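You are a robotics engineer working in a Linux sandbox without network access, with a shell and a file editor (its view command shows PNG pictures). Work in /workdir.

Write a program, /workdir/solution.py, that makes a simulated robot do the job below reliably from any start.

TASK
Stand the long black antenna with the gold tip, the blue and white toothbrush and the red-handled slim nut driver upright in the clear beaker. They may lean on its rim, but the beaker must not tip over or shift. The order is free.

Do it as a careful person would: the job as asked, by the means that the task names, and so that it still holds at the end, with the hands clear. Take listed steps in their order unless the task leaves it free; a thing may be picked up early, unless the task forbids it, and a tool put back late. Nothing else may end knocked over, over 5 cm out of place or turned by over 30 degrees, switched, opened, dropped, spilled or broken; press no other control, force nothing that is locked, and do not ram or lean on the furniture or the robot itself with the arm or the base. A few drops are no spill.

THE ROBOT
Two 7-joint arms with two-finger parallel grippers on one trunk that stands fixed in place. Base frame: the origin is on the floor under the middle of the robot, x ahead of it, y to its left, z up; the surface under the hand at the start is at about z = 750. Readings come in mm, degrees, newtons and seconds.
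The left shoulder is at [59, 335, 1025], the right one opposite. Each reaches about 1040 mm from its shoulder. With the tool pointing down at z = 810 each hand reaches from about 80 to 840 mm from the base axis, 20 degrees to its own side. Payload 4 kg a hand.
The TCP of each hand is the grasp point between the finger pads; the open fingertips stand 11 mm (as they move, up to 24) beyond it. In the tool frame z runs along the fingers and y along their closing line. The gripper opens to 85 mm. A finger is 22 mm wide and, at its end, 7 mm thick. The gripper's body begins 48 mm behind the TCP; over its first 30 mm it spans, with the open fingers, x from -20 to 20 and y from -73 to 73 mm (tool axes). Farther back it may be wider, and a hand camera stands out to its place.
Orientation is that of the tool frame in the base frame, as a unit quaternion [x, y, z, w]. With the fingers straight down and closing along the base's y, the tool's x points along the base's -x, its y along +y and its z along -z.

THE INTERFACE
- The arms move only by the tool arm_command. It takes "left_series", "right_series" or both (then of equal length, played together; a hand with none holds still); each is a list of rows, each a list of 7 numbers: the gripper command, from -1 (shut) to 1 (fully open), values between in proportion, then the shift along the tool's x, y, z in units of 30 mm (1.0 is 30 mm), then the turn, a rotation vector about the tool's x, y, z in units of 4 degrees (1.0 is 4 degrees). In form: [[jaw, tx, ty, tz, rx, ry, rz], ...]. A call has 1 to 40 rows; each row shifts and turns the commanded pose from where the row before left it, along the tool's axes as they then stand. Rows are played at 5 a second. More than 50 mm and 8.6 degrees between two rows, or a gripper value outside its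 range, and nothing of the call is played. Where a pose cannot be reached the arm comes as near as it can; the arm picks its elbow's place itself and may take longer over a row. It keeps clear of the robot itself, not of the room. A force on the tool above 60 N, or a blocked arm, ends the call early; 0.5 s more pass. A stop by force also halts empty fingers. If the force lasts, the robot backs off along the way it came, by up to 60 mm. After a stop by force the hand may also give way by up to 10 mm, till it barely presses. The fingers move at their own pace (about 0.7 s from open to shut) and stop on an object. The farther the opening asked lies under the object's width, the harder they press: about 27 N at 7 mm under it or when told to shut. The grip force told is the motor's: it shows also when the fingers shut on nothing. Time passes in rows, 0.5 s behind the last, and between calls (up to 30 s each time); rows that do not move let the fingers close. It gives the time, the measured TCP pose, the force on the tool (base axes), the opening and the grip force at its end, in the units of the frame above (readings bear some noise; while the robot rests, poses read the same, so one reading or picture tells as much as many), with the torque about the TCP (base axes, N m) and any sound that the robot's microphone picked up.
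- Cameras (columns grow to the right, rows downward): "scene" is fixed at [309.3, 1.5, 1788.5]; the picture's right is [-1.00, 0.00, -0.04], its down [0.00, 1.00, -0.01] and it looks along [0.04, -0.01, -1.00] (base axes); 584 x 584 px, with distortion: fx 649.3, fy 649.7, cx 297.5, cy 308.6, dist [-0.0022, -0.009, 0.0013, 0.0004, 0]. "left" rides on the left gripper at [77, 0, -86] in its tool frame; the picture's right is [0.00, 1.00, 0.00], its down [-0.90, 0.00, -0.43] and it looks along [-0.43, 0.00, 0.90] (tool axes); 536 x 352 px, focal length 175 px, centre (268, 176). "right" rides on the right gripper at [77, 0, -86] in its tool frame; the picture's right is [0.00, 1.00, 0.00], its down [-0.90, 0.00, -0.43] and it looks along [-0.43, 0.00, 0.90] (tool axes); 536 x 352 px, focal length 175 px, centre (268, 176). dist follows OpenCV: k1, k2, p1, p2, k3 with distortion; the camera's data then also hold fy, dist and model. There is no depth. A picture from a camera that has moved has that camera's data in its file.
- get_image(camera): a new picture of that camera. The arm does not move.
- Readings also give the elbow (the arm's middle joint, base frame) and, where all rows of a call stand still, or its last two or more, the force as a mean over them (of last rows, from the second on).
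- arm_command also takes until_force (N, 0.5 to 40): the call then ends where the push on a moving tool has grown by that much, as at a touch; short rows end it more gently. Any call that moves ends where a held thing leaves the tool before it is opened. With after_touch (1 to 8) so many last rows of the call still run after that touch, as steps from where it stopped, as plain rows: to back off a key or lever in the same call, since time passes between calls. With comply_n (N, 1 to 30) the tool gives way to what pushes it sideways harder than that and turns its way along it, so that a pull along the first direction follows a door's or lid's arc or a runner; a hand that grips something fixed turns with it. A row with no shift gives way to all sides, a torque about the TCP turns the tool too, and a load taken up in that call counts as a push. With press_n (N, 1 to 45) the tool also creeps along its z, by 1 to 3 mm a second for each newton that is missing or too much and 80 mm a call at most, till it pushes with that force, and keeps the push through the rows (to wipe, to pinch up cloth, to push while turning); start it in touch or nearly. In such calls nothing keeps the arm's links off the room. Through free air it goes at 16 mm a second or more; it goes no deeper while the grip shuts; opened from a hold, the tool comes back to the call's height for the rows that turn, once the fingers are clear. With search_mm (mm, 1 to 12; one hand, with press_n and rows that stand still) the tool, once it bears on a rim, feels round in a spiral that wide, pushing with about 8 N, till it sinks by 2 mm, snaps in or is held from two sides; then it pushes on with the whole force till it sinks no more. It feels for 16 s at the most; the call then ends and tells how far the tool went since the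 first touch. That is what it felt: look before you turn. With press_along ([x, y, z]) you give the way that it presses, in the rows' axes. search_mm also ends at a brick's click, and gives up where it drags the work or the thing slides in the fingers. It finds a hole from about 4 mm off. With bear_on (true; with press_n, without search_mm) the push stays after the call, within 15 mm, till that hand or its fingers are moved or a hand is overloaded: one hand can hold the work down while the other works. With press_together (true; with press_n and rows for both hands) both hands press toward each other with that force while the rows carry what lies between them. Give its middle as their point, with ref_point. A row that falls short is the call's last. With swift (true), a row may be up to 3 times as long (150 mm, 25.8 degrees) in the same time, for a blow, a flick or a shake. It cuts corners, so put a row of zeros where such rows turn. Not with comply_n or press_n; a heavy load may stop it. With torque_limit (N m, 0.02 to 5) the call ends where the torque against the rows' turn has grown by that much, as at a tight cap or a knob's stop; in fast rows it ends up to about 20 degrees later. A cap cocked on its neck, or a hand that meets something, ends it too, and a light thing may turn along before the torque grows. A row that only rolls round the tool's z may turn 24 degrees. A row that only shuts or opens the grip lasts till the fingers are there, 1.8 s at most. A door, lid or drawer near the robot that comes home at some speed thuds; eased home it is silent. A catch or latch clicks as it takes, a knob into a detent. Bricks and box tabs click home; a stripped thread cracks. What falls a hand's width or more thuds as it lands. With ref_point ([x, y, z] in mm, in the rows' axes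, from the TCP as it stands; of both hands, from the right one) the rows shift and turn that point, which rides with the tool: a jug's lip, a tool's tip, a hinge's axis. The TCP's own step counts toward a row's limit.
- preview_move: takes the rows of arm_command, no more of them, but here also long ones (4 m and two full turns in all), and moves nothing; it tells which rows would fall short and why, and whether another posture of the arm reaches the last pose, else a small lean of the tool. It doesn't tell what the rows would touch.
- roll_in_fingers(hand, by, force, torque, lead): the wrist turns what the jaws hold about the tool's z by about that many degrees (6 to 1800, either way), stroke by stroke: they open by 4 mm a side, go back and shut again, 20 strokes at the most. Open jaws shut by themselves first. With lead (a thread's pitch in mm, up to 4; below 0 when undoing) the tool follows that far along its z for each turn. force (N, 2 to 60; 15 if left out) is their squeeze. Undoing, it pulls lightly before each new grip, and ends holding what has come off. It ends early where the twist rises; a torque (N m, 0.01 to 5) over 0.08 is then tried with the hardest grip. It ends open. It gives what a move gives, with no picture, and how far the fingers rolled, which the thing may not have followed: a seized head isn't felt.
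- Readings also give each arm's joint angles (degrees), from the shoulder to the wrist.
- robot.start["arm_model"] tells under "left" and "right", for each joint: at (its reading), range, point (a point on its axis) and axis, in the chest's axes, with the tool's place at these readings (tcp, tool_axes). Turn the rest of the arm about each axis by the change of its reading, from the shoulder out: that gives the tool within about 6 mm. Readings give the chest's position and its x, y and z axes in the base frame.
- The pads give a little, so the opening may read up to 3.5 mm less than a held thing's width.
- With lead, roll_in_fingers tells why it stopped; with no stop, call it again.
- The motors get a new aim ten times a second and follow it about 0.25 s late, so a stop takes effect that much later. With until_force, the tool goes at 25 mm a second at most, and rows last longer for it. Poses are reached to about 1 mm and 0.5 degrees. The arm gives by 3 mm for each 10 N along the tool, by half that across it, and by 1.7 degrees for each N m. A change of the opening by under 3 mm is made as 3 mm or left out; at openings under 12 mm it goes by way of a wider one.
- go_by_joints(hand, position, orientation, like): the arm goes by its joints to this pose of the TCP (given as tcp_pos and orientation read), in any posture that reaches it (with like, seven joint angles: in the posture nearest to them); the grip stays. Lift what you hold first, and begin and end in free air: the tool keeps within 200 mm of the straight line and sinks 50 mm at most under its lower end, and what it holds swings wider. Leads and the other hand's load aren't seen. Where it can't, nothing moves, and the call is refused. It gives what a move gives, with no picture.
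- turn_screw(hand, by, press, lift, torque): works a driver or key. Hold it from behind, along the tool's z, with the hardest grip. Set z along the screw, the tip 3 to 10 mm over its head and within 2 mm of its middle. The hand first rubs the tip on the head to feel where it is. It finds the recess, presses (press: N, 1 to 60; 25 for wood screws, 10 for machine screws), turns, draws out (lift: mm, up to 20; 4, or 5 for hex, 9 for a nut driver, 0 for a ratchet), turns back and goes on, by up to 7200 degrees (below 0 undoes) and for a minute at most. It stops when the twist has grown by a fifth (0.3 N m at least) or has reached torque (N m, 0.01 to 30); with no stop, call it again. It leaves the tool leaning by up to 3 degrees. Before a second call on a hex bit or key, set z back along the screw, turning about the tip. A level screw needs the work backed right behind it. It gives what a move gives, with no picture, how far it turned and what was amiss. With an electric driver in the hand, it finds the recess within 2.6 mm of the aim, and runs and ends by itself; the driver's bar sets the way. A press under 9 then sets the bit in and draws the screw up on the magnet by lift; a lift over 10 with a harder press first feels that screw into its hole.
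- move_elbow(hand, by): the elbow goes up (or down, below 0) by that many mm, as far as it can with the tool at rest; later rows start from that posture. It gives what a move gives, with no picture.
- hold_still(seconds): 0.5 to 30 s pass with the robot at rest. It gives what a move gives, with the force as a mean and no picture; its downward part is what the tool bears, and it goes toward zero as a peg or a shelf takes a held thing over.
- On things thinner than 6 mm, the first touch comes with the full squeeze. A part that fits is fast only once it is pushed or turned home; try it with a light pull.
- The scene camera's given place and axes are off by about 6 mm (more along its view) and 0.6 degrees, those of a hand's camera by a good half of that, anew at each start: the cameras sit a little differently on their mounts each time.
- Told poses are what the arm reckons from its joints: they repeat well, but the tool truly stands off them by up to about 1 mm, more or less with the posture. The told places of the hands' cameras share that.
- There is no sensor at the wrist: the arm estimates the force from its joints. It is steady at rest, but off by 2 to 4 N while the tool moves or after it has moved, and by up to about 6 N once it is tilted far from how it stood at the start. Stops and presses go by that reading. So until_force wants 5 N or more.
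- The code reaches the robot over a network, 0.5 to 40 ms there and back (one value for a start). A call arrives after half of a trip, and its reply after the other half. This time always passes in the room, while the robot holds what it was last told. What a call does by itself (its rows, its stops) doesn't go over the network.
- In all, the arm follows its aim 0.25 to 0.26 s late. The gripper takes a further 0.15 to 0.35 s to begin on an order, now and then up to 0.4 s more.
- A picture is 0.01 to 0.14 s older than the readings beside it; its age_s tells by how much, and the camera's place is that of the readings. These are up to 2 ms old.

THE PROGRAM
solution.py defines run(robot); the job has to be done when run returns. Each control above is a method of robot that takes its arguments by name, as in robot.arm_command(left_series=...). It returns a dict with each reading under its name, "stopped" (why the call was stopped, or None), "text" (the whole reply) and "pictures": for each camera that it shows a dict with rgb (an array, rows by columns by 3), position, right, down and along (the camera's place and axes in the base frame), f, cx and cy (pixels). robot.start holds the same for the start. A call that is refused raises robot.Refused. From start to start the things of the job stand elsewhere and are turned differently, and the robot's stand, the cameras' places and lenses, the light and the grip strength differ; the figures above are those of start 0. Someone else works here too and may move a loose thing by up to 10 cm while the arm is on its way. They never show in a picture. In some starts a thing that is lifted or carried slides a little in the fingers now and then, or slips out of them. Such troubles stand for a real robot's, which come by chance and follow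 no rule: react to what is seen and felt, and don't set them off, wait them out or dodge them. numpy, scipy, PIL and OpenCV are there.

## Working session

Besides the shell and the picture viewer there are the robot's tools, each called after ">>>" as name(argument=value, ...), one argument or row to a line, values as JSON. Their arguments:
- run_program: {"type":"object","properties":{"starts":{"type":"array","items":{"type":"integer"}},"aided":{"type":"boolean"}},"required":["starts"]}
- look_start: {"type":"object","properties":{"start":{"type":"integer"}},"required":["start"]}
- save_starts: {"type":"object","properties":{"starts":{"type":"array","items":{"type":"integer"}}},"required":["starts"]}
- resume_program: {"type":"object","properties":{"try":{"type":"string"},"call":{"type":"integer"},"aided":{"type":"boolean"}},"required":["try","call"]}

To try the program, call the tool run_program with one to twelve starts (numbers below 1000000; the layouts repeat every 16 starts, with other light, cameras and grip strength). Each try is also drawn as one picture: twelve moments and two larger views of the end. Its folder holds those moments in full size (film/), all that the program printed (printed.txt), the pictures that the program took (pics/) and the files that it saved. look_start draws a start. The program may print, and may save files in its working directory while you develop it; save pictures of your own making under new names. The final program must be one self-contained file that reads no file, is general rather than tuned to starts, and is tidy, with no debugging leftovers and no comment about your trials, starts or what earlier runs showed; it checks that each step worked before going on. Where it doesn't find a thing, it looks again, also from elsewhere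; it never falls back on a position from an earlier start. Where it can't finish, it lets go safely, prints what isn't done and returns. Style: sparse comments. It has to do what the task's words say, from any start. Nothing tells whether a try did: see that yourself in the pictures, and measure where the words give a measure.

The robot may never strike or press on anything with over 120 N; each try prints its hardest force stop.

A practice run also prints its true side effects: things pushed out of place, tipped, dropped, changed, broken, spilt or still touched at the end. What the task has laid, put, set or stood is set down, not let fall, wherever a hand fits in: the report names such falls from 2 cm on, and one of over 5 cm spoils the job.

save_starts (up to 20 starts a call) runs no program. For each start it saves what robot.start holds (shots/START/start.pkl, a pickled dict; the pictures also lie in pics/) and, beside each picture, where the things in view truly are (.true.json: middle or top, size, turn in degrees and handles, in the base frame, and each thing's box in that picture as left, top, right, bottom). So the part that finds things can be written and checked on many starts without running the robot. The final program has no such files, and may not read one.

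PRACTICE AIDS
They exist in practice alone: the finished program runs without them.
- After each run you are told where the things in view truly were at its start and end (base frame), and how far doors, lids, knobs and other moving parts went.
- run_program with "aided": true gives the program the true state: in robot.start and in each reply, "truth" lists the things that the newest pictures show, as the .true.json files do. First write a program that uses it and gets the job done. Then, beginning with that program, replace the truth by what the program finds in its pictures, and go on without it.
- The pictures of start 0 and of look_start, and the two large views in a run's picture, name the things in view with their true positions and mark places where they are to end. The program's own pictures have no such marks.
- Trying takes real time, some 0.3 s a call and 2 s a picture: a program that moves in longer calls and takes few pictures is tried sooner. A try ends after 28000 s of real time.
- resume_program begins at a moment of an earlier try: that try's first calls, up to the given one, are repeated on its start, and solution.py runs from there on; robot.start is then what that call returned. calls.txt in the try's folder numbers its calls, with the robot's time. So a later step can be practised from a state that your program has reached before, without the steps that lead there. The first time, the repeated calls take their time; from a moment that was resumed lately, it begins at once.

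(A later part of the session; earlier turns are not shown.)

```bash
cd /workdir && cat dev/p5_plan.py
```

```text
# ---------------------------------------------------------------- planning

LIFT = 95.0
SPREAD = 24.0
RELEASE = 14.0
RETREAT = 75.0
HOVER = 3.0
RIM_GAP = 3.0
CROWDED = 0.04
CAMERA = np.array([77.0, 0, -86])
# The ways the items lean: the other two stand behind the toothbrush's foot and brace it.
FORMATION = {DRIVER: rad(130), ANTENNA: rad(-145), BRUSH: 0.0}


def beaker_spheres(beaker):
    ring = heading(rad(np.arange(0, 360, 18)))
    walls = [(*(r * d + z * UP), size) for r, z, size in ((30, 66, 5.5), (23, 50, 12), (19, 16, 13)) for d in ring]
    return place_spheres(beaker, np.array(walls + [(0, 0, 36, 32)]))


def grown(spheres, by):
    return spheres + (0, 0, 0, by)


def short_of(gap, wanted, scale):
    return (np.maximum(0, wanted - gap) / scale) ** 2


def standing_pose(item, foot, lean, way, roll):
    """In the beaker's frame: foot on the floor, leaning toward `way`; at roll 0 the bend points that way."""
    u = heading(way)
    axis = u * np.sin(lean)[..., None] + UP * np.cos(lean)[..., None]
    R = frame(axis, u)[..., [2, 0, 1]] @ turn(EX, roll)
    s = item.spheres[0, 0]
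    height = FLOOR_Z + s * (np.cos(lean) + np.sin(lean))
    return pose(R, np.concatenate([foot, height[..., None]], -1) - axis * s)


def wall_gap(item, T):
    s = np.arange(4, 104, 3.0)
    centre, (wide, tall) = place(T, item.centre(s)), item.radii(s).T
    k = dot(unit(centre * (1, 1, 0)), T[..., None, :3, 1]) ** 2
    gap = np.interp(centre[..., 2], (FLOOR_Z, RIM_Z), (FLOOR_RADIUS, RIM_INNER)) - norm(centre[..., :2], axis=-1)
    above = centre[..., 2] - RIM_Z
    gap = np.where(above > 0, np.hypot(np.maximum(gap, 0), above), gap)
    return (gap - np.sqrt(wide ** 2 * k + tall ** 2 * (1 - k))).min(-1)


def lean_to_rim(item, foot, way, roll, gap):
    lean = np.full(np.shape(way), rad(24))
    for step in rad(24) / 2 ** np.arange(1, 8):
        lean = lean + np.where(wall_gap(item, standing_pose(item, foot, lean, way, roll)) > gap, step, -step)
    return lean


def item_track(item, foot, way, roll, entry):
    """The item's poses in the beaker's frame: above the rim, on the way down, and leaning just short of the rim."""
    lean = np.full(len(way), item.lean) if item.flat_foot else lean_to_rim(item, foot, way, roll, RIM_GAP)
    inside = standing_pose(item, foot, lean * entry, way, roll)
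    down = [shifted(inside, inside[..., :3, 0] * d) for d in (88, 66, 46, 26, 6)]
    return np.stack(down + [shifted(standing_pose(item, foot, lean, way, roll), HOVER * UP)], 1), lean


def track_cost(item, track, lean, inside):
    wall = wall_gap(item, track[:, 1:5]).min(1)
    beside = gaps(place_spheres(track, item.spheres), inside).min(1)
    cost = short_of(wall, 5.5, 2.5) + short_of(beside, 4, 3) + ((lean - item.lean) / rad(4.5)) ** 2
    return np.where((wall > 2.5) & (beside > -3), cost, np.inf)


def free_slots(item, inside, ways):
    """For each heading, the best foot place and entry slant among the things that are in the beaker already."""
    way, out, aside, entry = combos(ways, np.arange(-12, 19, 2.0), [-16, -8, 0, 8, 16], [0.15, 0.5, 0.85])
    keep = np.hypot(out, aside) < FLOOR_RADIUS - item.radii(5).min() - 2.5
    way, out, aside, entry = way[keep], out[keep], aside[keep], entry[keep]
    foot = (heading(way) * out[:, None] + heading(way + np.pi / 2) * aside[:, None])[:, :2]
    track, lean = item_track(item, foot, way, np.full(len(way), 0 if item.curved else np.pi / 2), entry)
    own = (aside / 9) ** 2 + item.flat_foot * ((out - 14) / 2) ** 2
    cost = track_cost(item, track, lean, inside) + own
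    best = np.argmin(cost.reshape(len(ways), -1), 1) + np.arange(len(ways)) * (len(way) // len(ways))
    best = best[np.isfinite(cost[best])]
    return foot[best], way[best], entry[best], own[best]


def grasp_pose(item, T, s, tilt, side):
    """Fingertips astride the item, on the table unless it is propped up; the tool tilted toward the item's foot."""
    toward = unit(-(T[:3, :3] @ item.tangent(s)) * (1, 1, 0))
    R = frame(toward * np.sin(tilt) - UP * np.cos(tilt), side * toward)
    tip, centre = fingertip(8.0), place(T, item.centre([s]))[0]
    p = centre - R @ (0, 0, tip - item.rest)
    ground = max(TABLE, centre[2] - item.rest - 4) if item.propped(T) else TABLE
    return pose(R, (p[0], p[1], ground + tip * np.cos(tilt) + 11 * abs(np.sin(tilt))))


def finger_crowding(views, G, opening):
    """The share of the room that the open fingers need at G that does not show bare table in the views."""
    x, y, side, up = combos((-11, 0, 11), opening / 2 + np.array([-6, 0, 6, 12]), (1, -1), (2, 14, 26))
    points = place(G, np.column_stack([x, side * (y + up / 4), fingertip(opening) - up]))
    shown = [view.on_plane(view.wood, points) for view in views]
    return sum(((1 - wood) * seen).mean() for wood, seen in shown) / max(len(views), 1)


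def camera_poses(target, elevations, distances):
    """Tool poses that show the target clear of the fingers, with each one's elevation and distance."""
    azimuth, elevation, distance, roll = combos(rad(np.arange(0, 360, 15)), rad(elevations), distances,
                                                rad(np.arange(0, 360, 30)))
    view = -heading(azimuth) * np.cos(elevation)[:, None] - UP * np.sin(elevation)[:, None]
    R = frame(view, heading(azimuth)) @ turn(UP, roll)
    sight = unit((-0.12, 0, 1))
    R = R @ frame(sight, EX).T
    return pose(R, target - apply(R, CAMERA + distance[:, None] * sight)), elevation, distance


Plan = namedtuple("Plan", "cost hand settings joints crowding track")


class World:
    """What is known of the table, and the plans that follow from it."""

    def __init__(self, body):
        self.body = body
        self.beaker, self.lying, self.standing, self.tried = None, {}, {}, []
        self.bearings, self.lost, self.unsure, self.dropped = {}, set(), False, {}
        self.cells = table_grid(10, 0, (220, 1100, -950, 950))
        self.bare = np.zeros(self.cells.shape[:2], bool)
        self.parked = {hand: self.side_posture(hand) for hand in HANDS}

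    def note_bare(self, view):
        wood, seen = view.on_plane(view.wood, self.cells)
        self.bare |= seen & (wood > 0.5)

    def bareness(self, points, cells=1):
        """The share of bare table in a square of so many cells under each point."""
        share = cv2.blur(self.bare.astype(np.float32), (cells, cells), borderType=cv2.BORDER_CONSTANT)
        index = np.round((points[..., :2] - self.cells[0, 0, :2]) / 10).astype(int)
        i, j = np.moveaxis(np.clip(index, 0, np.array(share.shape) - 1), -1, 0)
        return share[i, j] * ((i == index[..., 0]) & (j == index[..., 1]))

    def drop_risk(self, load):
        """A load is carried low, over bare table within reach, and not over the beaker: the cost of tool poses."""
        def risk(tools):
            points = place(tools, load[[0, len(load) // 2, -1], :3])
            middle, beside = points[..., 1, :], norm(points[..., :2] - self.beaker[:2, 3], axis=-1).min(-1)
            taken = 2 - (self.bareness(points, 13) + self.bareness(points, 29)).mean(-1)
            return (short_of(beside, 190, 55) + 4 * taken + short_of(TABLE - middle[..., 2], -170, 100)
                    + short_of(-norm(middle[..., :2], axis=-1), -580, 100))
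        return risk if len(load) else None

    def clutter(self):
        """Spheres over every part of the table that has not been seen bare, apart from the job's own things."""
        taken = cv2.morphologyEx((~self.bare).astype(np.uint8), cv2.MORPH_OPEN, np.ones((2, 2), np.uint8))
        cells = self.cells[1::3, 1::3][cv2.dilate(taken, np.ones((2, 2), np.uint8))[1::3, 1::3] > 0]
        own = np.vstack([self.obstacles(), self.flat_things()]) * (1, 1, 0, 1) + (0, 0, TABLE, 0)
        cells = np.column_stack([cells + 42 * UP, np.full(len(cells), 28.0)])
        return cells[gaps(cells[:, None] - (0, 0, 42, 28), own) > 18]

    def upright_things(self, but=None):
        return np.vstack([NOTHING] + [place_spheres(self.beaker @ T, item.spheres)
                                      for item, T in self.standing.items() if item is not but])

    def flat_things(self, but=None):
        return np.vstack([NOTHING] + [place_spheres(T, item.spheres)
                                      for item, T in self.lying.items() if item is not but])

    def obstacles(self):
        return NOTHING if self.beaker is None else np.vstack([beaker_spheres(self.beaker), self.upright_things()])

    def swung(self):
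        """Where the beaker's contents would be after rolling some way along its rim."""
        return np.vstack([NOTHING] + [place_spheres(self.beaker @ pose(turn(UP, angle), 0 * UP) @ T, item.spheres[::2])
                                      for item, T in self.standing.items() for angle in rad([-45, -22, 22, 45])])

    def halo(self):
        """All the room that the beaker's contents could take up."""
        filled = self.beaker is not None and (self.standing or self.lost or self.unsure)
        return place_spheres(self.beaker, np.array([(0, 0, 138, 105.0)])) if filled else NOTHING

    def side_posture(self, hand):
        """A posture with the hand raised at the arm's own side."""
        arm = self.body.arms[hand]
        poses = pose(frame(-UP, heading(rad(np.arange(0, 360, 30)))), (290, arm.side * 610, TABLE + 300))
        options = arm.postures(poses).reshape(-1, 7)
        return options[np.argmin(arm.strain(options) + 0.1 * np.abs(options[:, [4, 6]]).sum(1))]

    def beside_parked(self, hand):
        return self.body.other(hand, self.parked[OTHER[hand]])

    def clutter_cost(self, hand, shape, clutter):
        def cost(_, q):
            spheres = np.concatenate(self.body.arms[hand].spheres(q, shape[8:]), -2)
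            return np.minimum(short_of(gaps(spheres, clutter), 12, 15), 6)
        return cost

    def grasps(self, item, holds=None, tilts=None):
        """Ways to take the lying item, best first."""
        T, found = self.lying[item], []
        solid, flat, clutter = self.obstacles(), self.flat_things(item), self.clutter()
        views = [view.without(grown(place_spheres(T, item.spheres), 2)) for view in self.dropped.get(item, ())]
        for settings in zip(*combos(holds or item.holds, rad(tilts or item.tilts), [1, -1])):
            G, shape = grasp_pose(item, T, *settings), gripper_spheres(item.width(settings[0]) + SPREAD)
            path = shifted(G, np.linspace(LIFT, 0, 6)[:, None] * UP)
            gap = min(gaps(place_spheres(path, shape), solid).min(), gaps(place_spheres(G, shape), flat) + 2)
            if gap < 2:
                continue
            cost = short_of(gap, 14, 6) + abs(settings[0] - item.best_hold) / 40 + abs(settings[1]) / rad(20)
            crowding = finger_crowding(views, G, item.width(settings[0]) + SPREAD)
            cost += 2 * (1 - self.bareness(place(G, shape[:4, :3])).mean()) + 25 * crowding
            for hand in HANDS:
                choice = self.body.choose(hand, path[None, [0, 3, 5]], np.array([cost]), NOTHING, shape,
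                                          self.beside_parked(hand), self.clutter_cost(hand, shape, clutter),
                                          self.parked[hand])
                if choice:
                    repeats = self.tried.count((item, hand, settings))
                    found.append(Plan(choice[0] + 0.7 * repeats, hand, settings, choice[2][0], crowding, None))
        return sorted(found, key=lambda plan: plan.cost)

    def slots(self, item, turns=rad(np.arange(0, 360, 15))):
        bearing = self.bearings.get(item, 0.0)
        inside = place_spheres(inverse(self.beaker), self.upright_things())
        foot, way, entry, cost = free_slots(item, inside, bearing + turns)
        return foot, way, entry, cost + (item in self.bearings) * np.minimum((wrap(way - bearing) / rad(20)) ** 2, 4)

    def arrange(self):
        """Settles which way each item is to lean, by playing the rest of the job through for each choice."""
        grasps = {item: list({(plan.hand, plan.settings[2]): plan for plan in self.grasps(item)[::-1]}.values())
                  for item in ITEMS if item in self.lying}
        leans = {item: np.arctan2(*item.middle(T)[[1, 0]]) for item, T in self.standing.items()}
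        least = np.inf
        for way, side in zip(*combos(rad(np.arange(0, 360, 20)), (1, -1))):
            trial = copy.copy(self)
            trial.lying, trial.standing = dict(self.lying), dict(self.standing)
            trial.bearings = {item: way + side * offset for item, offset in FORMATION.items()}
            total = sum((wrap(lean - trial.bearings[item]) / rad(20)) ** 2 for item, lean in leans.items())
            for item in grasps:
                plan = total < least and trial.plan(item, trial.slots(item, np.zeros(1)), grasps[item])
                total += plan.cost if plan else 25
                if plan:
                    trial.standing[item] = inverse(self.beaker) @ shifted(plan.track[-1], -HOVER * UP)
                    del trial.lying[item]
            if total < least:
                least, self.bearings = total, trial.bearings

    def insertion(self, item, hand, hold, slots, since, other, near=None):
        """The best way into the beaker for an item that sits in the hand at `hold`: (cost, item track, joints)."""
        k, roll = combos(np.arange(len(slots[0])), rad(np.arange(0, 360, 15)))
        if not len(k):
            return None
        foot, way, entry, cost = (a[k] for a in slots)
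        track, lean = item_track(item, foot, way, roll, entry)
        upright = self.upright_things()
        cost = cost + track_cost(item, track, lean, place_spheres(inverse(self.beaker), upright))
        cost += 1.2 * (1 - np.cos(roll)) if item.curved else 0.5 * item.flattened * np.cos(roll) ** 2
        track = self.beaker @ track
        for other_item, T in self.lying.items():
            if other_item is not item:
                shape = place_spheres(grasp_pose(other_item, T, other_item.best_hold, 0, 1), gripper_spheres(35))
                cost += 0.5 * np.minimum(short_of(gaps(place_spheres(track[:, -1], item.spheres), shape), 35, 15), 6)
        tools = track @ inverse(hold)
        width = item.width(item.best_hold)
        shut, open_ = gripper_spheres(width), gripper_spheres(width + RELEASE)
        away = tools[:, -1:] @ pose(np.eye(3), -UP * np.linspace(0, RETREAT, 4)[:, None])
        solid = self.obstacles()
        gap = np.minimum(gaps(place_spheres(tools, shut), solid).min(1), gaps(place_spheres(away, open_), solid).min(1))
        low = lowest(place_spheres(away, open_)).min(1) - TABLE
        cost += short_of(gap, 20, 7) + short_of(low, 50, 25)
        cost += np.minimum(short_of(gaps(place_spheres(tools[:, ::2], shut), self.swung()).min(1), 15, 18), 2)
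        wait = shifted(tools[:, 0], -90 * unit(tools[:, 0, :3, 2] * (1, 1, 0)) + 15 * UP)
        keep = np.isfinite(cost) & (gap > 5) & (low > 18)
        if near is not None:
            keep &= norm(rotvec(tr(near[:3, :3]) @ tools[:, 0, :3, :3]), axis=-1) < rad(30)
            wait = np.broadcast_to(near, wait.shape)
        paths = np.stack([wait, tools[:, 0], tools[:, 4], away[:, -1], tools[:, 5]], 1)[keep]
        shape = np.vstack([shut, place_spheres(hold, item.spheres[::2])])
        choice = self.body.choose(hand, paths, cost[keep], solid, shape, other,
                                  self.clutter_cost(hand, shut, self.clutter()), since, near is not None)
        return choice and (choice[0], track[keep][choice[1]], choice[2])

    def plan(self, item, slots, grasps):
        """The best of the grasps for which there is also a way into the beaker."""
        T, best = self.lying[item], None
        for grasp in sorted(grasps, key=lambda plan: plan.cost):
            if best and grasp.cost + 0.5 > best.cost:
                break
            hold = inverse(grasp_pose(item, T, *grasp.settings)) @ T
            way = self.insertion(item, grasp.hand, hold, slots, grasp.joints, self.beside_parked(grasp.hand))
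            if way and (not best or grasp.cost + way[0] < best.cost):
                best = grasp._replace(cost=grasp.cost + way[0], track=way[1])
        return best

    def any_grasp(self, item):
        """For an item that cannot go into the beaker from where it lies: the best grasp anywhere along it."""
        found = self.grasps(item, range(14, int(item.length) - 12, 12), (0, 20, -20, 40, -40))
        return found[0] if found else None

    def way_clear(self, item, T, G):
        """The shift along the table after which the grasped item can be lifted clear of the beaker."""
        own = place_spheres(T, item.spheres)
        both = np.vstack([own, place_spheres(G, gripper_spheres(8))])
        way, distance = combos(rad(np.arange(0, 360, 30)), (0, 20, 45, 80))
        aside, t = heading(way) * distance[:, None], np.linspace(0, 1, 7)[:, None]
        slide, rise = (pose(np.eye(3), by) for by in (aside[:, None] * t, aside[:, None] + t * LIFT * UP))
        sliding, rising = (gaps(place_spheres(P, both), self.obstacles()) for P in (slide, rise))
        cost = short_of(sliding.min(1), min(sliding[0, 0], 10), 1) + short_of(rising.min(1), 15, 5) + distance / 40
        cost += (distance > 0) * 6 * (1 - self.bareness(place(slide, own[:, :3])).mean((1, 2)))
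        return aside[np.argmin(cost)]

    def laying(self, item, hand, hold):
        """Where to lay a held item down, on open table: the tool's pose there and the joints above it, or None."""
        axis = hold[:3, :3] @ unit(item.centre(item.length) - item.centre(0))
        pitch = np.clip(np.arctan(axis[2] / (axis[0] or 1e-6)), -rad(45), rad(45))
        x, y, yaw = combos(np.arange(300, 620, 45), np.arange(-330, 400, 45), rad(np.arange(0, 360, 30)))
        R = frame(-UP, heading(yaw)) @ turn(EY, pitch)
        load = place_spheres(hold, item.spheres)
        shape = np.vstack([gripper_spheres(8 + SPREAD), load[::2]])
        tools = pose(R, np.column_stack([x, y, TABLE - lowest(place_spheres(pose(R, 0 * UP), shape))]))
        laid, here = place_spheres(tools, load), self.body.tool(hand)[:2, 3]
        spot = laid[..., :2].mean(1)
        cost = 12 * (1 - self.bareness(laid[..., :3], 11).mean(1)) + norm(spot - here, axis=1) / 250
        cost += short_of(gaps(laid, self.obstacles()), 170, 50) + norm(spot - (430, 0), axis=1) / 150
        cost += short_of(gaps(laid, self.flat_things(item)), 55, 15)
        best = np.argsort(cost)[:400]
        paths = shifted(tools[best, None], np.array([[LIFT + 15], [0]]) * UP)
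        way = self.body.choose(hand, paths, cost[best], self.obstacles(), shape, self.beside_parked(hand))
        return way and (tools[best[way[1]]], way[2][0])

    def lookout(self, hand, target, elevations, distances, other, extra=None):
        """Joints that point the hand's camera at the target, or None."""
        poses, elevation, distance = camera_poses(target, elevations, distances)
        cost = np.abs(np.degrees(elevation) - elevations[0]) / 25 + np.abs(distance - distances[0]) / 60
        cost = cost + extra(poses) if extra else cost
        shape, solid = gripper_spheres(85), np.vstack([grown(self.obstacles(), 25), grown(self.halo(), 10)])
        spheres = place_spheres(poses, shape)
        keep = (gaps(spheres, other) > 40) & (gaps(spheres, solid) > 5)
        keep &= lowest(spheres) > Body.CRUISE + 5
        choice = self.body.choose(hand, poses[keep, None], cost[keep], solid, shape, grown(other, 10))
        return choice and choice[2][0]

    def sight_cost(self, tools, points, hidden):
        """For tool poses: how much of the points their camera would miss, or see against anything but bare table."""
        eyes = place(tools, CAMERA[None])
        rays = unit(points - eyes)
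        x, y, z = np.moveaxis(rays @ tools[:, :3, :3], -1, 0)
        missed = (x > 0.28 * z) | (x < -0.65 * z) | (np.abs(y) > 1.1 * z)
        missed |= in_line(rays, hidden[:, :3] - eyes, hidden[:, 3])
        behind = eyes + rays * (TABLE - eyes[..., 2:]) / np.minimum(rays[..., 2:], -0.01)
        return 7 * missed.mean(1) + 2.5 * (1 - self.bareness(behind).mean(1))
```

```bash
cd /workdir && cat dev/p4_motion.py dev/p1_kin.py
```

```text
# ---------------------------------------------------------------- moving

class Trouble(Exception):
    pass


class Barred(Trouble):
    pass


class Slip(Trouble):
    pass


class Missing(Trouble):
    pass


class Body:
    """The two arms: readings, straight moves and free moves round obstacles."""

    CRUISE = TABLE + 80
    WEIGHT = np.array([1.5, 1.5, 1.2, 1.2, 0.8, 0.8, 0.5])
    MAST = np.array([(-50, 0, z, 60) for z in range(800, 1700, 60)], float)

    def __init__(self, robot):
        self.robot, self.reading = robot, robot.start
        self.arms = {h: Arm(robot.start, h) for h in HANDS}
        self.opening = {h: 85.0 for h in HANDS}
        self.load = {h: NOTHING for h in HANDS}
        self.rng = np.random.default_rng(1)

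    def tool(self, hand):
        R = Rotation.from_quat(self.reading[hand + "_orientation"]).as_matrix()
        return pose(R, self.reading[hand + "_tcp_pos"])

    def joints(self, hand):
        return rad(self.reading[hand + "_joint angles"])

    def width(self, hand):
        return self.reading[hand + "_grip_width"]

    def hand_spheres(self, hand):
        return np.vstack([gripper_spheres(np.clip(self.width(hand), 0, 85)), self.load[hand]])

    def spheres(self, hand, q=None):
        return np.vstack(self.arms[hand].spheres(self.joints(hand) if q is None else q, self.hand_spheres(hand)))

    def play(self, hand, poses, openings=None, **options):
        rows, last = [], self.tool(hand)
        if openings is None:
            openings = [self.opening[hand]] * len(poses)
        for T, opening in zip(poses, openings):
            step = inverse(last) @ T
            rows.append([float(v) for v in (opening / 42.5 - 1, *step[:3, 3] / 30,
                                            *np.degrees(rotvec(step[:3, :3])) / 4)])
            last = T
        self.reading = self.robot.arm_command(**{hand + "_series": rows}, **options)
        self.opening[hand] = openings[-1]
        return self.reading["stopped"]

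    def line(self, hand, goal, step=20.0, swing=5.0, about=(0, 0, 0), **options):
        """Straight move of the tool's point `about`, eased at both ends; tells why it stopped early, if it did."""
        pivot = pose(np.eye(3), about)
        A, B = self.tool(hand) @ pivot, goal @ pivot
        angle = np.degrees(norm(rotvec(A[:3, :3].T @ B[:3, :3])))
        n = int(np.clip(np.ceil(1.3 * max(norm(B[:3, 3] - A[:3, 3]) / step, angle / swing)), 1, 38))
        t = np.arange(1, n + 1) / n
        t = 0.5 * t + 0.5 * (3 - 2 * t) * t * t
        return self.play(hand, list(between(A, B, t) @ inverse(pivot)) + [goal], **options)

    def miss(self, hand, goal):
        error = inverse(self.tool(hand)) @ goal
        return norm(error[:3, 3]) + 100 * norm(rotvec(error[:3, :3]))

    def grip(self, hand, *openings):
        self.play(hand, [self.tool(hand)] * len(openings), openings)

    def room(self, hand, q, zones, other, hand_spheres, floor=CRUISE):
        """Clearances beyond the safety margins, of postures q: from the room, the robot's parts and each zone."""
        arm = self.arms[hand]
        links, tool = arm.spheres(q, hand_spheres)
        both = np.concatenate([links, tool], -2)
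        x, y, z, r = np.moveaxis(both, -1, 0)
        low = np.concatenate([np.full(links.shape[-2], max(floor, TABLE + 35)), np.full(len(hand_spheres), floor)])
        bounds = np.minimum.reduce([z - r - low - np.clip(-y - 600, 0, 150), x - r + 200, 1050 - x, 900 - np.abs(y)])
        column = np.array([(*arm.point[0, :2], z, 55) for z in range(780, 1060, 50)])
        own = norm(tool[..., None, :3] - links[..., None, :5, :3], axis=-1) - tool[..., None, 3] - 58
        robot = [gaps(both, np.vstack([other, self.MAST])) - 30, gaps(both[..., 10:, :], column) - 25,
                 own.min((-1, -2)) - 25]
        return np.stack([bounds.min(-1), *robot, *(gaps(both, zone) for zone in zones)], -1)

    def other(self, hand, q=None):
        name = OTHER[hand]
        column = [(*self.arms[name].point[0, :2], z, 55) for z in range(780, 1060, 50)]
        return np.vstack([self.spheres(name, q), column])

    def choose(self, hand, paths, cost, things, shape, other, extra=None, since=None, stay=False):
        """The cheapest of the paths (n, m, 4, 4) as (cost, index, joints along it), or None.

        A path is entered from free air in any posture, or with `stay` in the posture `since`."""
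        if not len(paths):
            return None
        arm = self.arms[hand]
        since = self.joints(hand) if since is None else since
        if stay:
            Q = np.broadcast_to(since, (len(paths), 7))
            Q = np.stack([Q, arm.refine(Q, paths[:, -1], 6)[0]], 1)[:, None]
        else:
            Q = np.stack([arm.postures(paths[:, k]) for k in (0, -1)], 2)
        total = arm.strain(Q).max(-1) + cost[:, None] + 0.12 * norm(Q[:, :, 0] - since, axis=-1)
        total += np.maximum(0, np.abs(Q[:, :, 1] - Q[:, :, 0]).max(-1) - 0.6) * 4
        order = np.argsort(total, axis=None)[:1200]
        order = order[np.isfinite(total.flat[order])]
        best = None
        for chunk in np.array_split(order, len(order) // 60 + 1):
            if not len(chunk) or (best and best[0] <= total.flat[chunk[0]]):
                break
            i, j = np.unravel_index(chunk, total.shape)
            q, track, score = Q[i, j, 0], [], total[i, j]
            for k in range(paths.shape[1]):
                q, error = arm.refine(q, paths[i, k])
                airborne = k == 0 and not stay
                room = self.room(hand, q, [things] * airborne, other, shape, self.CRUISE * airborne).min(-1)
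                score = np.where((error < 0.2) & (room > 2) & (arm.margin(q) > rad(4)), score, np.inf)
                track.append(q)
            if extra:
                score = score + extra(i, q)
            k = np.argmin(score)
            if np.isfinite(score[k]) and (not best or score[k] < best[0]):
                best = score[k], i[k], np.array(track)[:, k]
        return best

    def waypoints(self, hand, goal, spread, risk):
        """Random postures about the direct way to the goal; with a load, drawn toward the line between its ends."""
        arm, start = self.arms[hand], self.joints(hand)
        t = np.clip(self.rng.uniform(-0.15, 1.15, (500, 1)), 0, 1)
        nodes = start + t * (goal - start) + self.rng.normal(0, spread, (500, 7)) * self.rng.uniform(0.3, 1, (500, 1))
        if risk:
            a, b = arm.fk(start)[:3, 3], arm.fk(goal)[:3, 3]
            tips = a + t * (b - a) + self.rng.normal(20 * UP, np.array([500, 500, 150]) * spread, (500, 3))
            nodes = arm.refine(nodes, pose(arm.fk(nodes)[:, :3, :3], tips))[0]
        return nodes[arm.margin(nodes) > rad(5)]

    def escapes(self, hand, q):
        arm = self.arms[hand]
        back, up = (v[1:, None] for v in combos([0, 50, 110], [0, 50, 110]))
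        T = arm.fk(q)
        nodes = arm.refine(np.tile(q, (len(up), 1)), shifted(T, up * UP - back * T[:3, 2]))[0]
        return nodes[arm.margin(nodes) > rad(3)]

    def leg_costs(self, hand, nodes, risk):
        i, j = np.triu_indices(len(nodes), 1)
        tools = self.arms[hand].fk(np.linspace(nodes[i], nodes[j], 6 if risk else 2, axis=1))
        way = norm(np.diff(tools[..., :3, 3], axis=1), axis=-1).sum(1)
        cost = np.zeros((len(nodes), len(nodes)))
        cost[i, j] = norm((nodes[i] - nodes[j]) * self.WEIGHT, axis=1) + way / 300 + 0.1
        if risk:
            cost[i, j] *= 1 + risk(tools) @ (0.1, 0.2, 0.2, 0.2, 0.2, 0.1)
        return cost + cost.T

    def route(self, hand, goal, zones, risk=None, refused=()):
        """Joint waypoints to the goal: direct where the hand is empty and the way free, else by a random roadmap."""
        start, other, shape = self.joints(hand), self.other(hand), self.hand_spheres(hand)
        ends = np.minimum(self.room(hand, np.array([start, goal]), zones, other, shape), 12)

        def free(a, b):
            q = np.linspace(a, b, int(norm((b - a) * self.WEIGHT) / 0.03) + 3)
            near = np.stack([norm((q - end) * self.WEIGHT, axis=1) for end in (start, goal)], 1)
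            need = np.minimum(12, (ends - 1 + 60 * near[..., None]).min(1))
            return all(norm(q - bad, axis=1).min() > radius for bad, radius in refused) and all(
                (self.room(hand, q[k::4], zones, other, shape) >= need[k::4]).all() for k in (2, 0, 1, 3) if k < len(q))

        if not risk and free(start, goal):
            return [goal]
        for spread in (0.2, 0.45, 0.8, 0.3, 0.6):
            nodes = self.waypoints(hand, goal, spread, risk)
            nodes = nodes[self.room(hand, nodes, zones, other, shape).min(-1) > 20][:150]
            nodes = np.vstack([start, goal, self.escapes(hand, start), self.escapes(hand, goal), nodes])
            cost, checked = self.leg_costs(hand, nodes, risk), set()
            for _ in range(250):
                length, before = dijkstra(cost, indices=0, return_predecessors=True)
                if not np.isfinite(length[1]):
                    break
                path = [1]
                while path[0] != 0:
                    path.insert(0, before[path[0]])
                for a, b in zip(path, path[1:]):
                    if (a, b) not in checked and not free(nodes[a], nodes[b]):
                        cost[a, b] = cost[b, a] = 0
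                        cost[[a, b]] *= 1.01
                        break
                    checked.add((a, b))
                else:
                    return list(nodes[path[1:]])
        raise Barred(f"no free way for the {hand} arm")

    def follow(self, hand, route, check):
        """Goes along the waypoints in short legs; gives the middle and reach of a leg that was refused, if any."""
        for waypoint in route:
            start = self.joints(hand)
            legs = int(np.ceil(np.abs((waypoint - start) * [1.3, 1.3, 1.3, 1.3, 1, 1, 0.6]).max() / rad(40) + 1e-6))
            for q in np.linspace(start, waypoint, legs + 1)[1:]:
                T = self.arms[hand].fk(q)
                try:
                    self.reading = self.robot.go_by_joints(
                        hand=hand, position=T[:3, 3].tolist(), like=np.degrees(q).tolist(),
                        orientation=Rotation.from_matrix(T[:3, :3]).as_quat().tolist())
                except self.robot.Refused:
                    return (q + self.joints(hand)) / 2, 0.35 * norm(q - self.joints(hand))
                check()
                if self.reading["stopped"] or self.miss(hand, T) > 15:
                    raise Trouble(f"the {hand} arm stopped on its way: {self.reading['stopped']}")
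        return None

    def travel(self, hand, goal, zones, risk, check):
        refused = []
        while leg := self.follow(hand, self.route(hand, goal, zones, risk, refused), check):
            refused.append(leg)
            if len(refused) > 3:
                raise Trouble(f"the {hand} arm refuses the way")
"""Stands a nut driver, a toothbrush and an antenna in a clear beaker. Units: mm, radians, base frame."""
import copy
from collections import namedtuple

import cv2
import numpy as np
from scipy.sparse.csgraph import dijkstra
from scipy.spatial.transform import Rotation

TABLE = 750.0
EX, EY, UP = np.eye(3)
HANDS = ("left", "right")
OTHER = {"left": "right", "right": "left"}
NOTHING = np.zeros((0, 4))
rad = np.radians
norm = np.linalg.norm


# ---------------------------------------------------------------- geometry

def unit(v):
    v = np.asarray(v, float)
    return v / np.maximum(norm(v, axis=-1, keepdims=True), 1e-9)


def dot(a, b):
    return np.sum(a * b, axis=-1)


def rot(vec):
    vec = np.asarray(vec, float)
    return Rotation.from_rotvec(vec.reshape(-1, 3)).as_matrix().reshape(vec.shape + (3,))


def turn(axis, angle):
    return rot(np.asarray(angle, float)[..., None] * axis)


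def rotvec(R):
    return Rotation.from_matrix(R.reshape(-1, 3, 3)).as_rotvec().reshape(R.shape[:-1])


def tr(R):
    return np.swapaxes(R, -1, -2)


def apply(R, v):
    return (R @ np.asarray(v, float)[..., None])[..., 0]


def heading(angle):
    angle = np.asarray(angle, float)
    return np.stack([np.cos(angle), np.sin(angle), 0 * angle], -1)


def pose(R, p):
    p = np.asarray(p, float)
    T = np.zeros(np.broadcast_shapes(R.shape[:-2], p.shape[:-1]) + (4, 4))
    T[..., :3, :3], T[..., :3, 3], T[..., 3, 3] = R, p, 1
    return T


def inverse(T):
    return pose(tr(T[..., :3, :3]), -apply(tr(T[..., :3, :3]), T[..., :3, 3]))


def place(T, points):
    return points @ tr(T[..., :3, :3]) + T[..., None, :3, 3]


def shifted(T, by):
    return pose(T[..., :3, :3], T[..., :3, 3] + by)


def between(A, B, t):
    t = np.asarray(t, float)[..., None]
    R = A[:3, :3] @ rot(t * rotvec(A[:3, :3].T @ B[:3, :3]))
    return pose(R, A[:3, 3] + t * (B[:3, 3] - A[:3, 3]))


def frame(z, x):
    z = unit(z)
    x = unit(x - z * dot(x, z)[..., None])
    x, z = np.broadcast_arrays(x, z)
    return np.stack([x, np.cross(z, x), z], -1)


def combos(*values):
    return [g.ravel() for g in np.meshgrid(*values, indexing="ij")]


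def wrap(angle):
    return (angle + np.pi) % (2 * np.pi) - np.pi


def gaps(a, b):
    """Least gap between each set of spheres a (..., n, 4) and the spheres b (m, 4)."""
    if not len(b):
        return np.full(a.shape[:-2], 1e3)
    flat = a.reshape((-1,) + a.shape[-2:])
    out = np.empty(len(flat))
    for i in range(0, len(flat), 256):
        c = flat[i:i + 256, :, :3]
        d2 = dot(c, c)[..., None] + dot(b[:, :3], b[:, :3]) - 2 * c @ b[:, :3].T
        out[i:i + 256] = ((np.sqrt(np.maximum(d2, 0)) - b[:, 3]).min(-1) - flat[i:i + 256, :, 3]).min(-1)
    return out.reshape(a.shape[:-2])


def lowest(spheres):
    return (spheres[..., 2] - spheres[..., 3]).min(-1)


def in_line(rays, centres, radii):
    """Which of the unit rays (..., n, 3) pass through one of the spheres, whose centres are given from the eye."""
    edge = np.sqrt(np.maximum(1 - (radii / norm(centres, axis=-1)) ** 2, 0))
    return (rays @ tr(unit(centres)) > edge[..., None, :]).any(-1)


def place_spheres(T, spheres):
    centres = place(T, spheres[:, :3])
    return np.concatenate([centres, np.broadcast_to(spheres[:, 3:], centres.shape[:-1] + (1,))], -1)


# ---------------------------------------------------------------- the robot's shape and joints

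def finger_swing(opening):
    return np.arccos((opening / 2 - 5.7) / 57.5) - np.arctan2(44, 37)


def fingertip(opening):
    return 57.5 * np.sin(finger_swing(opening) + np.arctan2(44, 37)) - 33.0


def gripper_spheres(opening):
    """The gripper as spheres in the tool frame; the first eight are the fingers' ends."""
    a, tip, y = finger_swing(opening), fingertip(opening), opening / 2
    knuckle = np.array([30.6 + 31.5 * np.cos(a) + 3.8 * np.sin(a), -83.5 + 31.5 * np.sin(a) - 3.8 * np.cos(a)])
    pin = np.array([y + 25.5, tip - 51])
    ends = [(x, s * (y + 4), z, 6.5) for z in (tip - 6, tip - 17) for s in (1, -1) for x in (5, -5)]
    side = [(y + 6, tip - 29, 8), (y + 12, tip - 41, 10), (y + 3, tip - 50, 12)]
    side += [(*(pin + (knuckle - pin) * t), 10) for t in (0, 0.33, 0.67, 1)] + [(44, -80, 13)]
    links = [(x, s * v, z, r) for v, z, r in side for s in (1, -1) for x in (6, -6)]
    body = [(0, 18, -66, 22), (0, -18, -66, 22), (0, 20, -90, 26), (0, -20, -90, 26), (0, 0, -122, 44)]
    boxes = [(-44, v, z, 18) for v in (11, -11) for z in (-98, -114)] + [(81, 0, -102, 23), (52, 0, -118, 12)]
    wrist = [(58, v, -156, 28) for v in (25, -25)]
    return np.array(ends + links + body + boxes + wrist, float)


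class Arm:
    LINKS = [(1, 3, np.linspace(0.15, 1, 7), 58), (3, 5, np.linspace(0.2, 1, 5), 56), (5, 6, [0.3, 0.6, 0.85], 48)]

    def __init__(self, start, hand):
        model = start["arm_model"][hand]
        chest = pose(np.array(start["chest axes"]).T, start["chest position"])
        self.at, self.range = rad(model["at"]), rad(model["range"])
        self.axis = unit(np.array(model["axis"]) @ chest[:3, :3].T)
        self.point = place(chest, np.array(model["point"]))
        axes = np.array(model["tool_axes"])
        self.tool = chest @ pose(frame(axes[2], axes[0]), model["tcp"])
        points, axes, tool = self.chain(np.zeros(7))
        self.sign = np.sign(dot(axes, np.array([UP, EY] * 3 + [UP])))
        self.upright = tool[:3, :3]
        self.lengths = np.diff([points[1, 2], points[3, 2], points[5, 2], tool[2, 3]])
        self.side = np.sign(self.point[1, 1])

    def chain(self, q):
        R, t = np.broadcast_to(np.eye(3), q.shape[:-1] + (3, 3)), np.zeros(q.shape[:-1] + (3,))
        points, axes = [], []
        for i in range(7):
            points.append(R @ self.point[i] + t)
            axes.append(R @ self.axis[i])
            R = R @ turn(self.axis[i], q[..., i] - self.at[i])
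            t = points[-1] - R @ self.point[i]
        return np.stack(points, -2), np.stack(axes, -2), pose(R, t) @ self.tool

    def fk(self, q):
        return self.chain(q)[2]

    def spheres(self, q, hand_spheres):
        points, _, tool = self.chain(q)
        links = [np.concatenate([points[..., a, :] * (1 - t) + points[..., b, :] * t,
                                 np.full(q.shape[:-1] + (1,), r)], -1) for a, b, ts, r in self.LINKS for t in ts]
        return np.stack(links, -2), place_spheres(tool, hand_spheres)

    def refine(self, q, T, steps=4):
        """The joints nearest to q that reach T, and how far they miss it."""
        for step in range(steps + 1):
            points, axes, tool = self.chain(q)
            error = np.concatenate([T[..., :3, 3] - tool[..., :3, 3],
                                    300 * rotvec(T[..., :3, :3] @ tr(tool[..., :3, :3]))], -1)
            if step == steps:
                return q, norm(error, axis=-1)
            J = tr(np.concatenate([np.cross(axes, tool[..., None, :3, 3] - points), 300 * axes], -1))
            dq = apply(tr(J), np.linalg.solve(J @ tr(J) + 100 * np.eye(6), error[..., None])[..., 0])
            q = q + dq / np.maximum(1, np.abs(dq).max(-1, keepdims=True) / 0.4)

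    def postures(self, T):
        """Rough joints (n, k, 7) for poses (n, 4, 4), over elbow swivels and both wrist flips."""
        upper, fore, hand = self.lengths
        swivel, flip = combos(rad(np.arange(-75, 76, 15)), [1, -1])
        reach = (T[:, :3, 3] - hand * T[:, :3, 2] - self.point[1])[:, None]
        span = np.clip(norm(reach, axis=-1, keepdims=True), 150, upper + fore - 0.01)
        along = unit(reach)
        lift = unit(UP - along * along[..., 2:])
        out = lift * np.cos(swivel)[:, None] + np.cross(along, lift) * np.sin(swivel)[:, None]
        a = (upper ** 2 - fore ** 2 + span ** 2) / (2 * span)
        elbow = a * along + np.sqrt(upper ** 2 - a ** 2) * out
        q1, q2 = np.arctan2(elbow[..., 1], elbow[..., 0]), np.arccos(elbow[..., 2] / upper)
        R = turn(UP, q1) @ turn(EY, q2)
        f = apply(tr(R), unit(span * along - elbow))
        q3, q4 = np.arctan2(f[..., 1], f[..., 0]), np.arccos(np.clip(f[..., 2], -1, 1))
        W = tr(R @ turn(UP, q3) @ turn(EY, q4)) @ T[:, None, :3, :3] @ self.upright.T
        q5 = np.arctan2(flip * W[..., 1, 2], flip * W[..., 0, 2])
        q6 = flip * np.arccos(np.clip(W[..., 2, 2], -1, 1))
        q7 = np.arctan2(flip * W[..., 2, 1], -flip * W[..., 2, 0])
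        return np.stack([q1, q2, q3, q4, q5, q6, q7], -1) * self.sign

    def margin(self, q):
        return np.minimum(q - self.range[:, 0], self.range[:, 1] - q).min(-1)

    def strain(self, q):
        """Grows toward the joints' ends and a straight wrist, elbow or shoulder; infinite beyond them."""
        room = np.degrees(np.concatenate([q - self.range[:, 0], self.range[:, 1] - q, q[..., [3]] - rad(8),
                                          np.abs(q[..., [1, 5]]) + rad(3)], -1))
        cost = (np.maximum(0, 1 - room / 28) ** 2).sum(-1) * 3 + 0.15 * q[..., 2] ** 2
        return np.where(room.min(-1) > 4, cost, np.inf)
```

```bash
cd /workdir && cat dev/brief.sh; cat dev/show.py; cat dev/z_log.py; cat dev/lib.py
```

```text
#!/bin/bash
for f in /workdir/runs/$1/log.txt; do echo "== $f"; grep -E "$2" $f | sed -E 's/ \([0-9.]+s (#[0-9]+)\)/ \1/' | cut -c1-${3:-170}; done
exec(open('/workdir/dev/lib.py').read())
TH={t.name:t for t in ITEMS+(BEAKER,)}
def recs(run): return pickle.load(open(glob.glob(f'/workdir/runs/{run}/rec.pkl')[0],'rb'))
def mkview(v):
    n,pic,P,vis=v; V=View(pic,np.zeros((0,4))); V.pose=P; V.visible=np.unpackbits(vis)[:V.wood.size].reshape(V.wood.shape)>0; return V
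if __name__=='__main__':
    R=recs(sys.argv[1]); ims=[]
    if len(sys.argv)==2: print([(i,r[0],r[1]) for i,r in enumerate(R)]); sys.exit()
    half=int(os.environ.get('H',130)); k=float(os.environ.get('K',2))
    for i in sys.argv[2:]:
        tag,n,views,things=R[int(i)]
        for v in views:
            V=mkview(v); th=[(TH[nm].edges,T) for nm,T in things]
            c=TH[things[0][0]].middle(things[0][1]) if things else V.pose[:3,3]+200*V.pose[:3,2]
            im=draw(V,[] if os.environ.get('RAW') else th,k,half,c,True); cv2.putText(im,f'{i} {tag} #{v[0]}',(4,14),0,.5,(255,255,0),1); ims.append(im)
    sheet(ims,int(os.environ.get('N',min(len(ims),4 if len(ims)>6 or len(ims)==4 else 3))))


# ---- dev logging
import time as _time, pickle as _pickle, traceback as _tb, functools as _ft
np.set_printoptions(precision=1, suppress=True, linewidth=170)
_S = dict(clock=0, truth={}, n=0, rec=[])
_TN = {'nut driver': 'nut driver', 'toothbrush': 'toothbrush', 'antenna': 'long antenna', 'beaker': 'beaker'}
_WATCH = False
_F = open('log.txt', 'w')
def _p(*a): print(f"[{_S['clock']:4.0f}]", *a, file=_F, flush=True)
def _tru(name):
    t = _S['truth'].get(_TN[name])
    return '' if not t else f"TRUE{[int(v) for v in t['centre']]} y{t['yaw']:.0f} t{t['tilt']} z{int(t['foot_top_z'][0])}"
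class _R:
    def __init__(s, r):
        s.r, s.start, s.Refused = r, r.start, r.Refused
        for t in r.start.get('truth') or []: _S['truth'][t['name']] = t
    def __getattr__(s, n):
        f = getattr(s.r, n)
        def g(**k):
            r = f(**k); _S['n'] += 1
            _S['clock'] = r.get('clock', _S['clock'])
            for t in r.get('truth') or []: _S['truth'][t['name']] = t
            if r.get('stopped') or r.get('sound'): _p('  STOP', _S['n'], n, (r.get('stopped') or '')[:75], '|', r.get('sound'))
            extra = [l for l in r['text'].split('\n') if ':' not in l[:24] and l.strip() and 'joints allow' not in l]
            if extra and n != 'get_image' and not r.get('stopped'): _p('  TEXT', _S['n'], extra)
            if n == 'get_image': r['pictures'][k['camera']]['n'] = _S['n']
            elif _WATCH and 'truth' in r and 'job' in _S and (_S['job'].world.standing or _S['job'].held):
                j = _S['job']; tr_ = {t['name']: t for t in s.r.get_image(camera='scene')['truth']}; _S['n'] += 1
                for name in [i.name for i in j.world.standing] + ['beaker']:
                    t = tr_.get(_TN[name]); old = _S.setdefault('seen', {}).get(name)
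                    if t:
                        if old and norm(np.subtract(t['centre'], old[0])) > 2.5: _p('  MOVED', name, old, '->', t['centre'], '#', _S['n'] - 1, n, k.get('hand') or [x for x in k if 'series' in x])
                        _S['seen'][name] = (t['centre'], _S['n'] - 1)
            return r
        return g
def _wrap(owner, name, show):
    f = getattr(owner, name) if owner else globals()[name]
    @_ft.wraps(f)
    def g(*a, **k):
        t = _time.process_time(); r = f(*a, **k)
        m = show(r, *a, **k)
        if m is not None: _p(name, m, f"({_time.process_time() - t:.1f}s #{_S['n']})")
        return r
    setattr(owner, name, g) if owner else globals().__setitem__(name, g)
def _rec(tag, views, things):
    _S['rec'].append((tag, _S['n'], [(v.picture.get('n', 0), v.picture, v.pose, np.packbits(v.visible)) for v in views], [(t.name, T) for t, T in things]))
def _desc(item, T):
    ax = T[:3, 0]
    return f"foot{T[:3,3]} lean{np.degrees(np.arccos(ax[2])):.1f}@{np.degrees(np.arctan2(ax[1],ax[0])):.0f}"
def _s_recog(r, job, view, thing, near=None):
    if r is None:
        _rec('norecog', [view], [] if near is None else [(thing, near)]); return f"{thing.name} NONE {_tru(thing.name)}"
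    _rec('recog', [view], [(thing, r)])
    return f"{thing.name} {thing.middle(r)} yaw{np.degrees(np.arctan2(r[1,0],r[0,0])):.0f} q{rated([view],thing.edges,r)[0]:.2f} e{evenness(view,thing,r):.2f} {_tru(thing.name)}"
def _s_held(r, view, item, tool, hold, wide=False):
    views = [view]; r = rated(views, item.edges, r)
    T = tool @ hold; pivot = item.centre(place(inverse(hold), 15 * UP[None])[0, 0])
    if wide and item.apart(T, r[1]) < 8: return None
    d = inverse(T) @ r[1]; _rec('held', views, [(item, r[1]), (BEAKER, _S['job'].world.beaker)])
    return f"{item.name} wide={wide} q{r[0]:.2f} {rated(views,item.edges,T)[0]:.2f} ev{evidence(view,item.edges,r[1])*100:.1f} d{place(d,pivot[None])[0]-pivot} r{np.degrees(rotvec(d[:3,:3]))} mid{item.middle(r[1])} {_desc(item, r[1])} {_tru(item.name)}"
def _s_stand(r, views, item, beaker, guess=None):
    if guess is not None: return None
    return f"{item.name} global={guess is None} q{r[0]:.2f} mid{item.middle(beaker@r[1])} {_desc(item, r[1])} {_tru(item.name)}"
_wrap(Job, 'recognise', _s_recog)
_wrap(None, 'fit_held', _s_held)
_wrap(None, 'fit_standing', _s_stand)
_wrap(Job, 'check_hold', lambda r, j, outside: f"{r} beaker {j.world.beaker[:2,3]} w{j.body.width(j.held[1])} {_tru('beaker')}")
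def _s_fb(r, views, T, spread=3.0):
    import sys
    who = sys._getframe(2).f_code.co_name
    if who in ('check_hold', 'check_beaker', 'find_beaker'): return f"{who} {r[:2,3]} q{rated(views, BEAKER.edges, r)[0]:.2f}"
_wrap(None, 'fit_beaker', _s_fb)
_wrap(Job, 'check_contents', lambda r, j, v: (_rec('survey', v, [(i, j.world.beaker @ T) for i, T in j.world.standing.items()] + [(BEAKER, j.world.beaker)]) or '') + ''.join(f"\n      IN {i.name} {_desc(i, T)} mid{i.middle(j.world.beaker @ T)} {_tru(i.name)}" for i, T in j.world.standing.items()) + f" lost={[i.name for i in j.world.lost]}")
_wrap(Job, 'lower', lambda r, j, t: f"{r} {_desc(j.held.item, j.in_beaker_frame())} want {_desc(j.held.item, t[5])} F{j.body.reading[j.held.hand + '_force']}")
_print = print
def print(*a, **k):
    if 'file' not in k: _print(f"[{_S['clock']:4.0f}] PRINT", *a, file=_F, flush=True)
    _print(*a, **k)
_wrap(Job, 'check_beaker', lambda r, j, *a: f"beaker {j.world.beaker[:2,3]} {_tru('beaker')}")
_wrap(Job, 'find_beaker', lambda r, j, *a: f"beaker {j.world.beaker[:2,3]} {_tru('beaker')} mounts {[j.mounts[h][:3,3] for h in HANDS]}")
_wrap(Job, 'pick', lambda r, j, it, pl: f"{it.name} {r} w{j.body.width(pl.hand)} F{j.body.reading[pl.hand + '_finger_force']}" + (f" z{j.held[3][2,3]-TABLE:.1f}" if j.held else ''))
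_wrap(None, 'presence', lambda r, v, it, T, q: f"{it.name} {r > it.clear.presence} {r:.2f} q{q:.2f}")
_wrap(Body, 'follow', lambda r, b, h, route, c: None if r is None else f'REFUSED {h} {np.degrees(r[0])} tool{b.tool(h)[:3,3]}')
_route = Body.route
def _rt(b, hand, goal, zones, *a):
    try: return _route(b, hand, goal, zones, *a)
    except Barred: _p('BARRED', hand, [round(float(z[0,3])) for z in zones[1:] if len(z)], b.room(hand, np.array([b.joints(hand), goal]), zones, b.other(hand), b.hand_spheres(hand)).round().tolist()); raise
Body.route = _rt
_wrap(None, 'has_moved', lambda r, v, it, *a: f'{it.name} MOVED' if r else None)
def _s_rest(r, views, item, flat):
    _rec('rest', views, [(item, r[1])]); return f"{item.name} q{r[0]:.2f} flat{agreement(views, item.edges, fit_lying(views, item, flat)):.2f} ends{place(r[1], item.centre([0, item.length])).round().tolist()} {_tru(item.name)}"
_wrap(None, 'fit_resting', _s_rest)
_wrap(World, 'way_clear', lambda r, *a: str(r) if r.any() else None)
_wrap(World, 'any_grasp', lambda r, w, it: f"{it.name} {r and (round(float(r[0]),1), r[1], int(r[2][0]), round(np.degrees(r[2][1])), int(r[2][2]), round(float(r.crowding), 2))}")
_wrap(World, 'laying', lambda r, *a: str(r and r[0][:3, 3]))
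_cg = Job.check_grip
def _cg2(j):
    try: _cg(j)
    except Slip:
        T = j.body.tool(j.held.hand) @ j.held.hold; _p('SLIP', j.held.item.name, 'mid', j.held.item.middle(T).round(), 'axis', T[:3, 0]); raise
Job.check_grip = _cg2
_wrap(World, 'arrange', lambda r, w: str({k.name: round(np.degrees(wrap(v))) for k, v in w.bearings.items()}))
_wrap(World, 'plan', lambda r, w, it, *a: None if w is not _S['job'].world else f"{it.name} {r and (round(float(r[0]),1), r[1], int(r[2][0]), round(np.degrees(r[2][1])), int(r[2][2]))}")
_wrap(World, 'insertion', lambda r, w, it, h, hold, sl, since, other, near=None: None if not _S['job'].held or w is not _S['job'].world else f"near={near is not None} " + (f"{r[0]:.1f} {_desc(it, inverse(w.beaker)@r[1][-1])}" if r else 'NONE'))
_run = run
_init = Job.__init__
def _i(s, r): _S['job'] = s; _init(s, r)
Job.__init__ = _i
def run(robot):
    try: _run(_R(robot))
    except Exception as e: _p(_tb.format_exc()); print('CRASH', repr(e))
    _p('end calls', _S['n'], 'cpu', round(_time.process_time()))
    _pickle.dump(_S['rec'], open('rec.pkl', 'wb'))
import pickle,json,time,glob,sys,os
for f in sorted(glob.glob('/workdir/dev/p[0-9]_*.py')): exec(compile(open(f).read(),f,'exec'))
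np.set_printoptions(precision=2,suppress=True,linewidth=170)
class Fake:
    class Refused(Exception): pass
    def __init__(s,start): s.start=start
def load(s):
    d=pickle.load(open(f'/workdir/shots/{s}/start.pkl','rb')); T={}
    for c in ['scene','left','right']:
        for t in json.load(open(f'/workdir/shots/{s}/pics/000_{c}.true.json'))['things']: T.setdefault(t['name'],t)
    return d,T
TN={'nut driver':'nut driver','toothbrush':'toothbrush','antenna':'long antenna'}
def true_lying(it,t):
    yaw=rad(t['yaw']); c=np.array(t['centre'],float)
    if it.curved: yaw+=np.pi; c=c-np.cross(UP,heading(yaw))*16
    return it.lying(c[0],c[1],yaw)
def draw(view,items,k=3,half=70,centre=None,mask=False):
    u,v=view.pixels(place(inverse(view.pose),np.array([centre]))); u,v=int(u[0]),int(v[0])
    rgb=view.picture['rgb'].copy()
    if mask: rgb[~view.visible]=rgb[~view.visible]//2+np.uint8([0,0,90])
    u=int(np.clip(u,0,rgb.shape[1]));v=int(np.clip(v,0,rgb.shape[0]))
    im=cv2.copyMakeBorder(rgb,half,half,half,half,0)[v:v+2*half,u:u+2*half]
    im=cv2.resize(im,None,fx=k,fy=k,interpolation=cv2.INTER_CUBIC)
    for e,T in items:
        T=inverse(view.pose)@T; c=place(T,e[:,:3]); al=e[:,3:6]@T[:3,:3].T; ray=unit(c); ac=unit(np.cross(al,ray))
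        n=np.where(e[:,6:7]==0,np.cross(ray,ac),ac*e[:,6:7]); up=(ac@T[:3,2])**2
        r=np.where(e[:,6]==0,e[:,7],np.sqrt(e[:,7]**2*(1-up)+e[:,8]**2*up))
        for a,b in zip(*view.pixels(c+n*r[:,None])):
            if abs(a)<3000 and abs(b)<3000: cv2.circle(im,(int((a-u+half+.5)*k),int((b-v+half+.5)*k)),1,(0,255,0),-1)
    return im
def sheet(ims,n,path='/workdir/pics/a.png'):
    ims=ims+[ims[0]*0]*(-len(ims)%n)
    cv2.imwrite(path,np.vstack([np.hstack(ims[i:i+n]) for i in range(0,len(ims),n)])[...,::-1])
```

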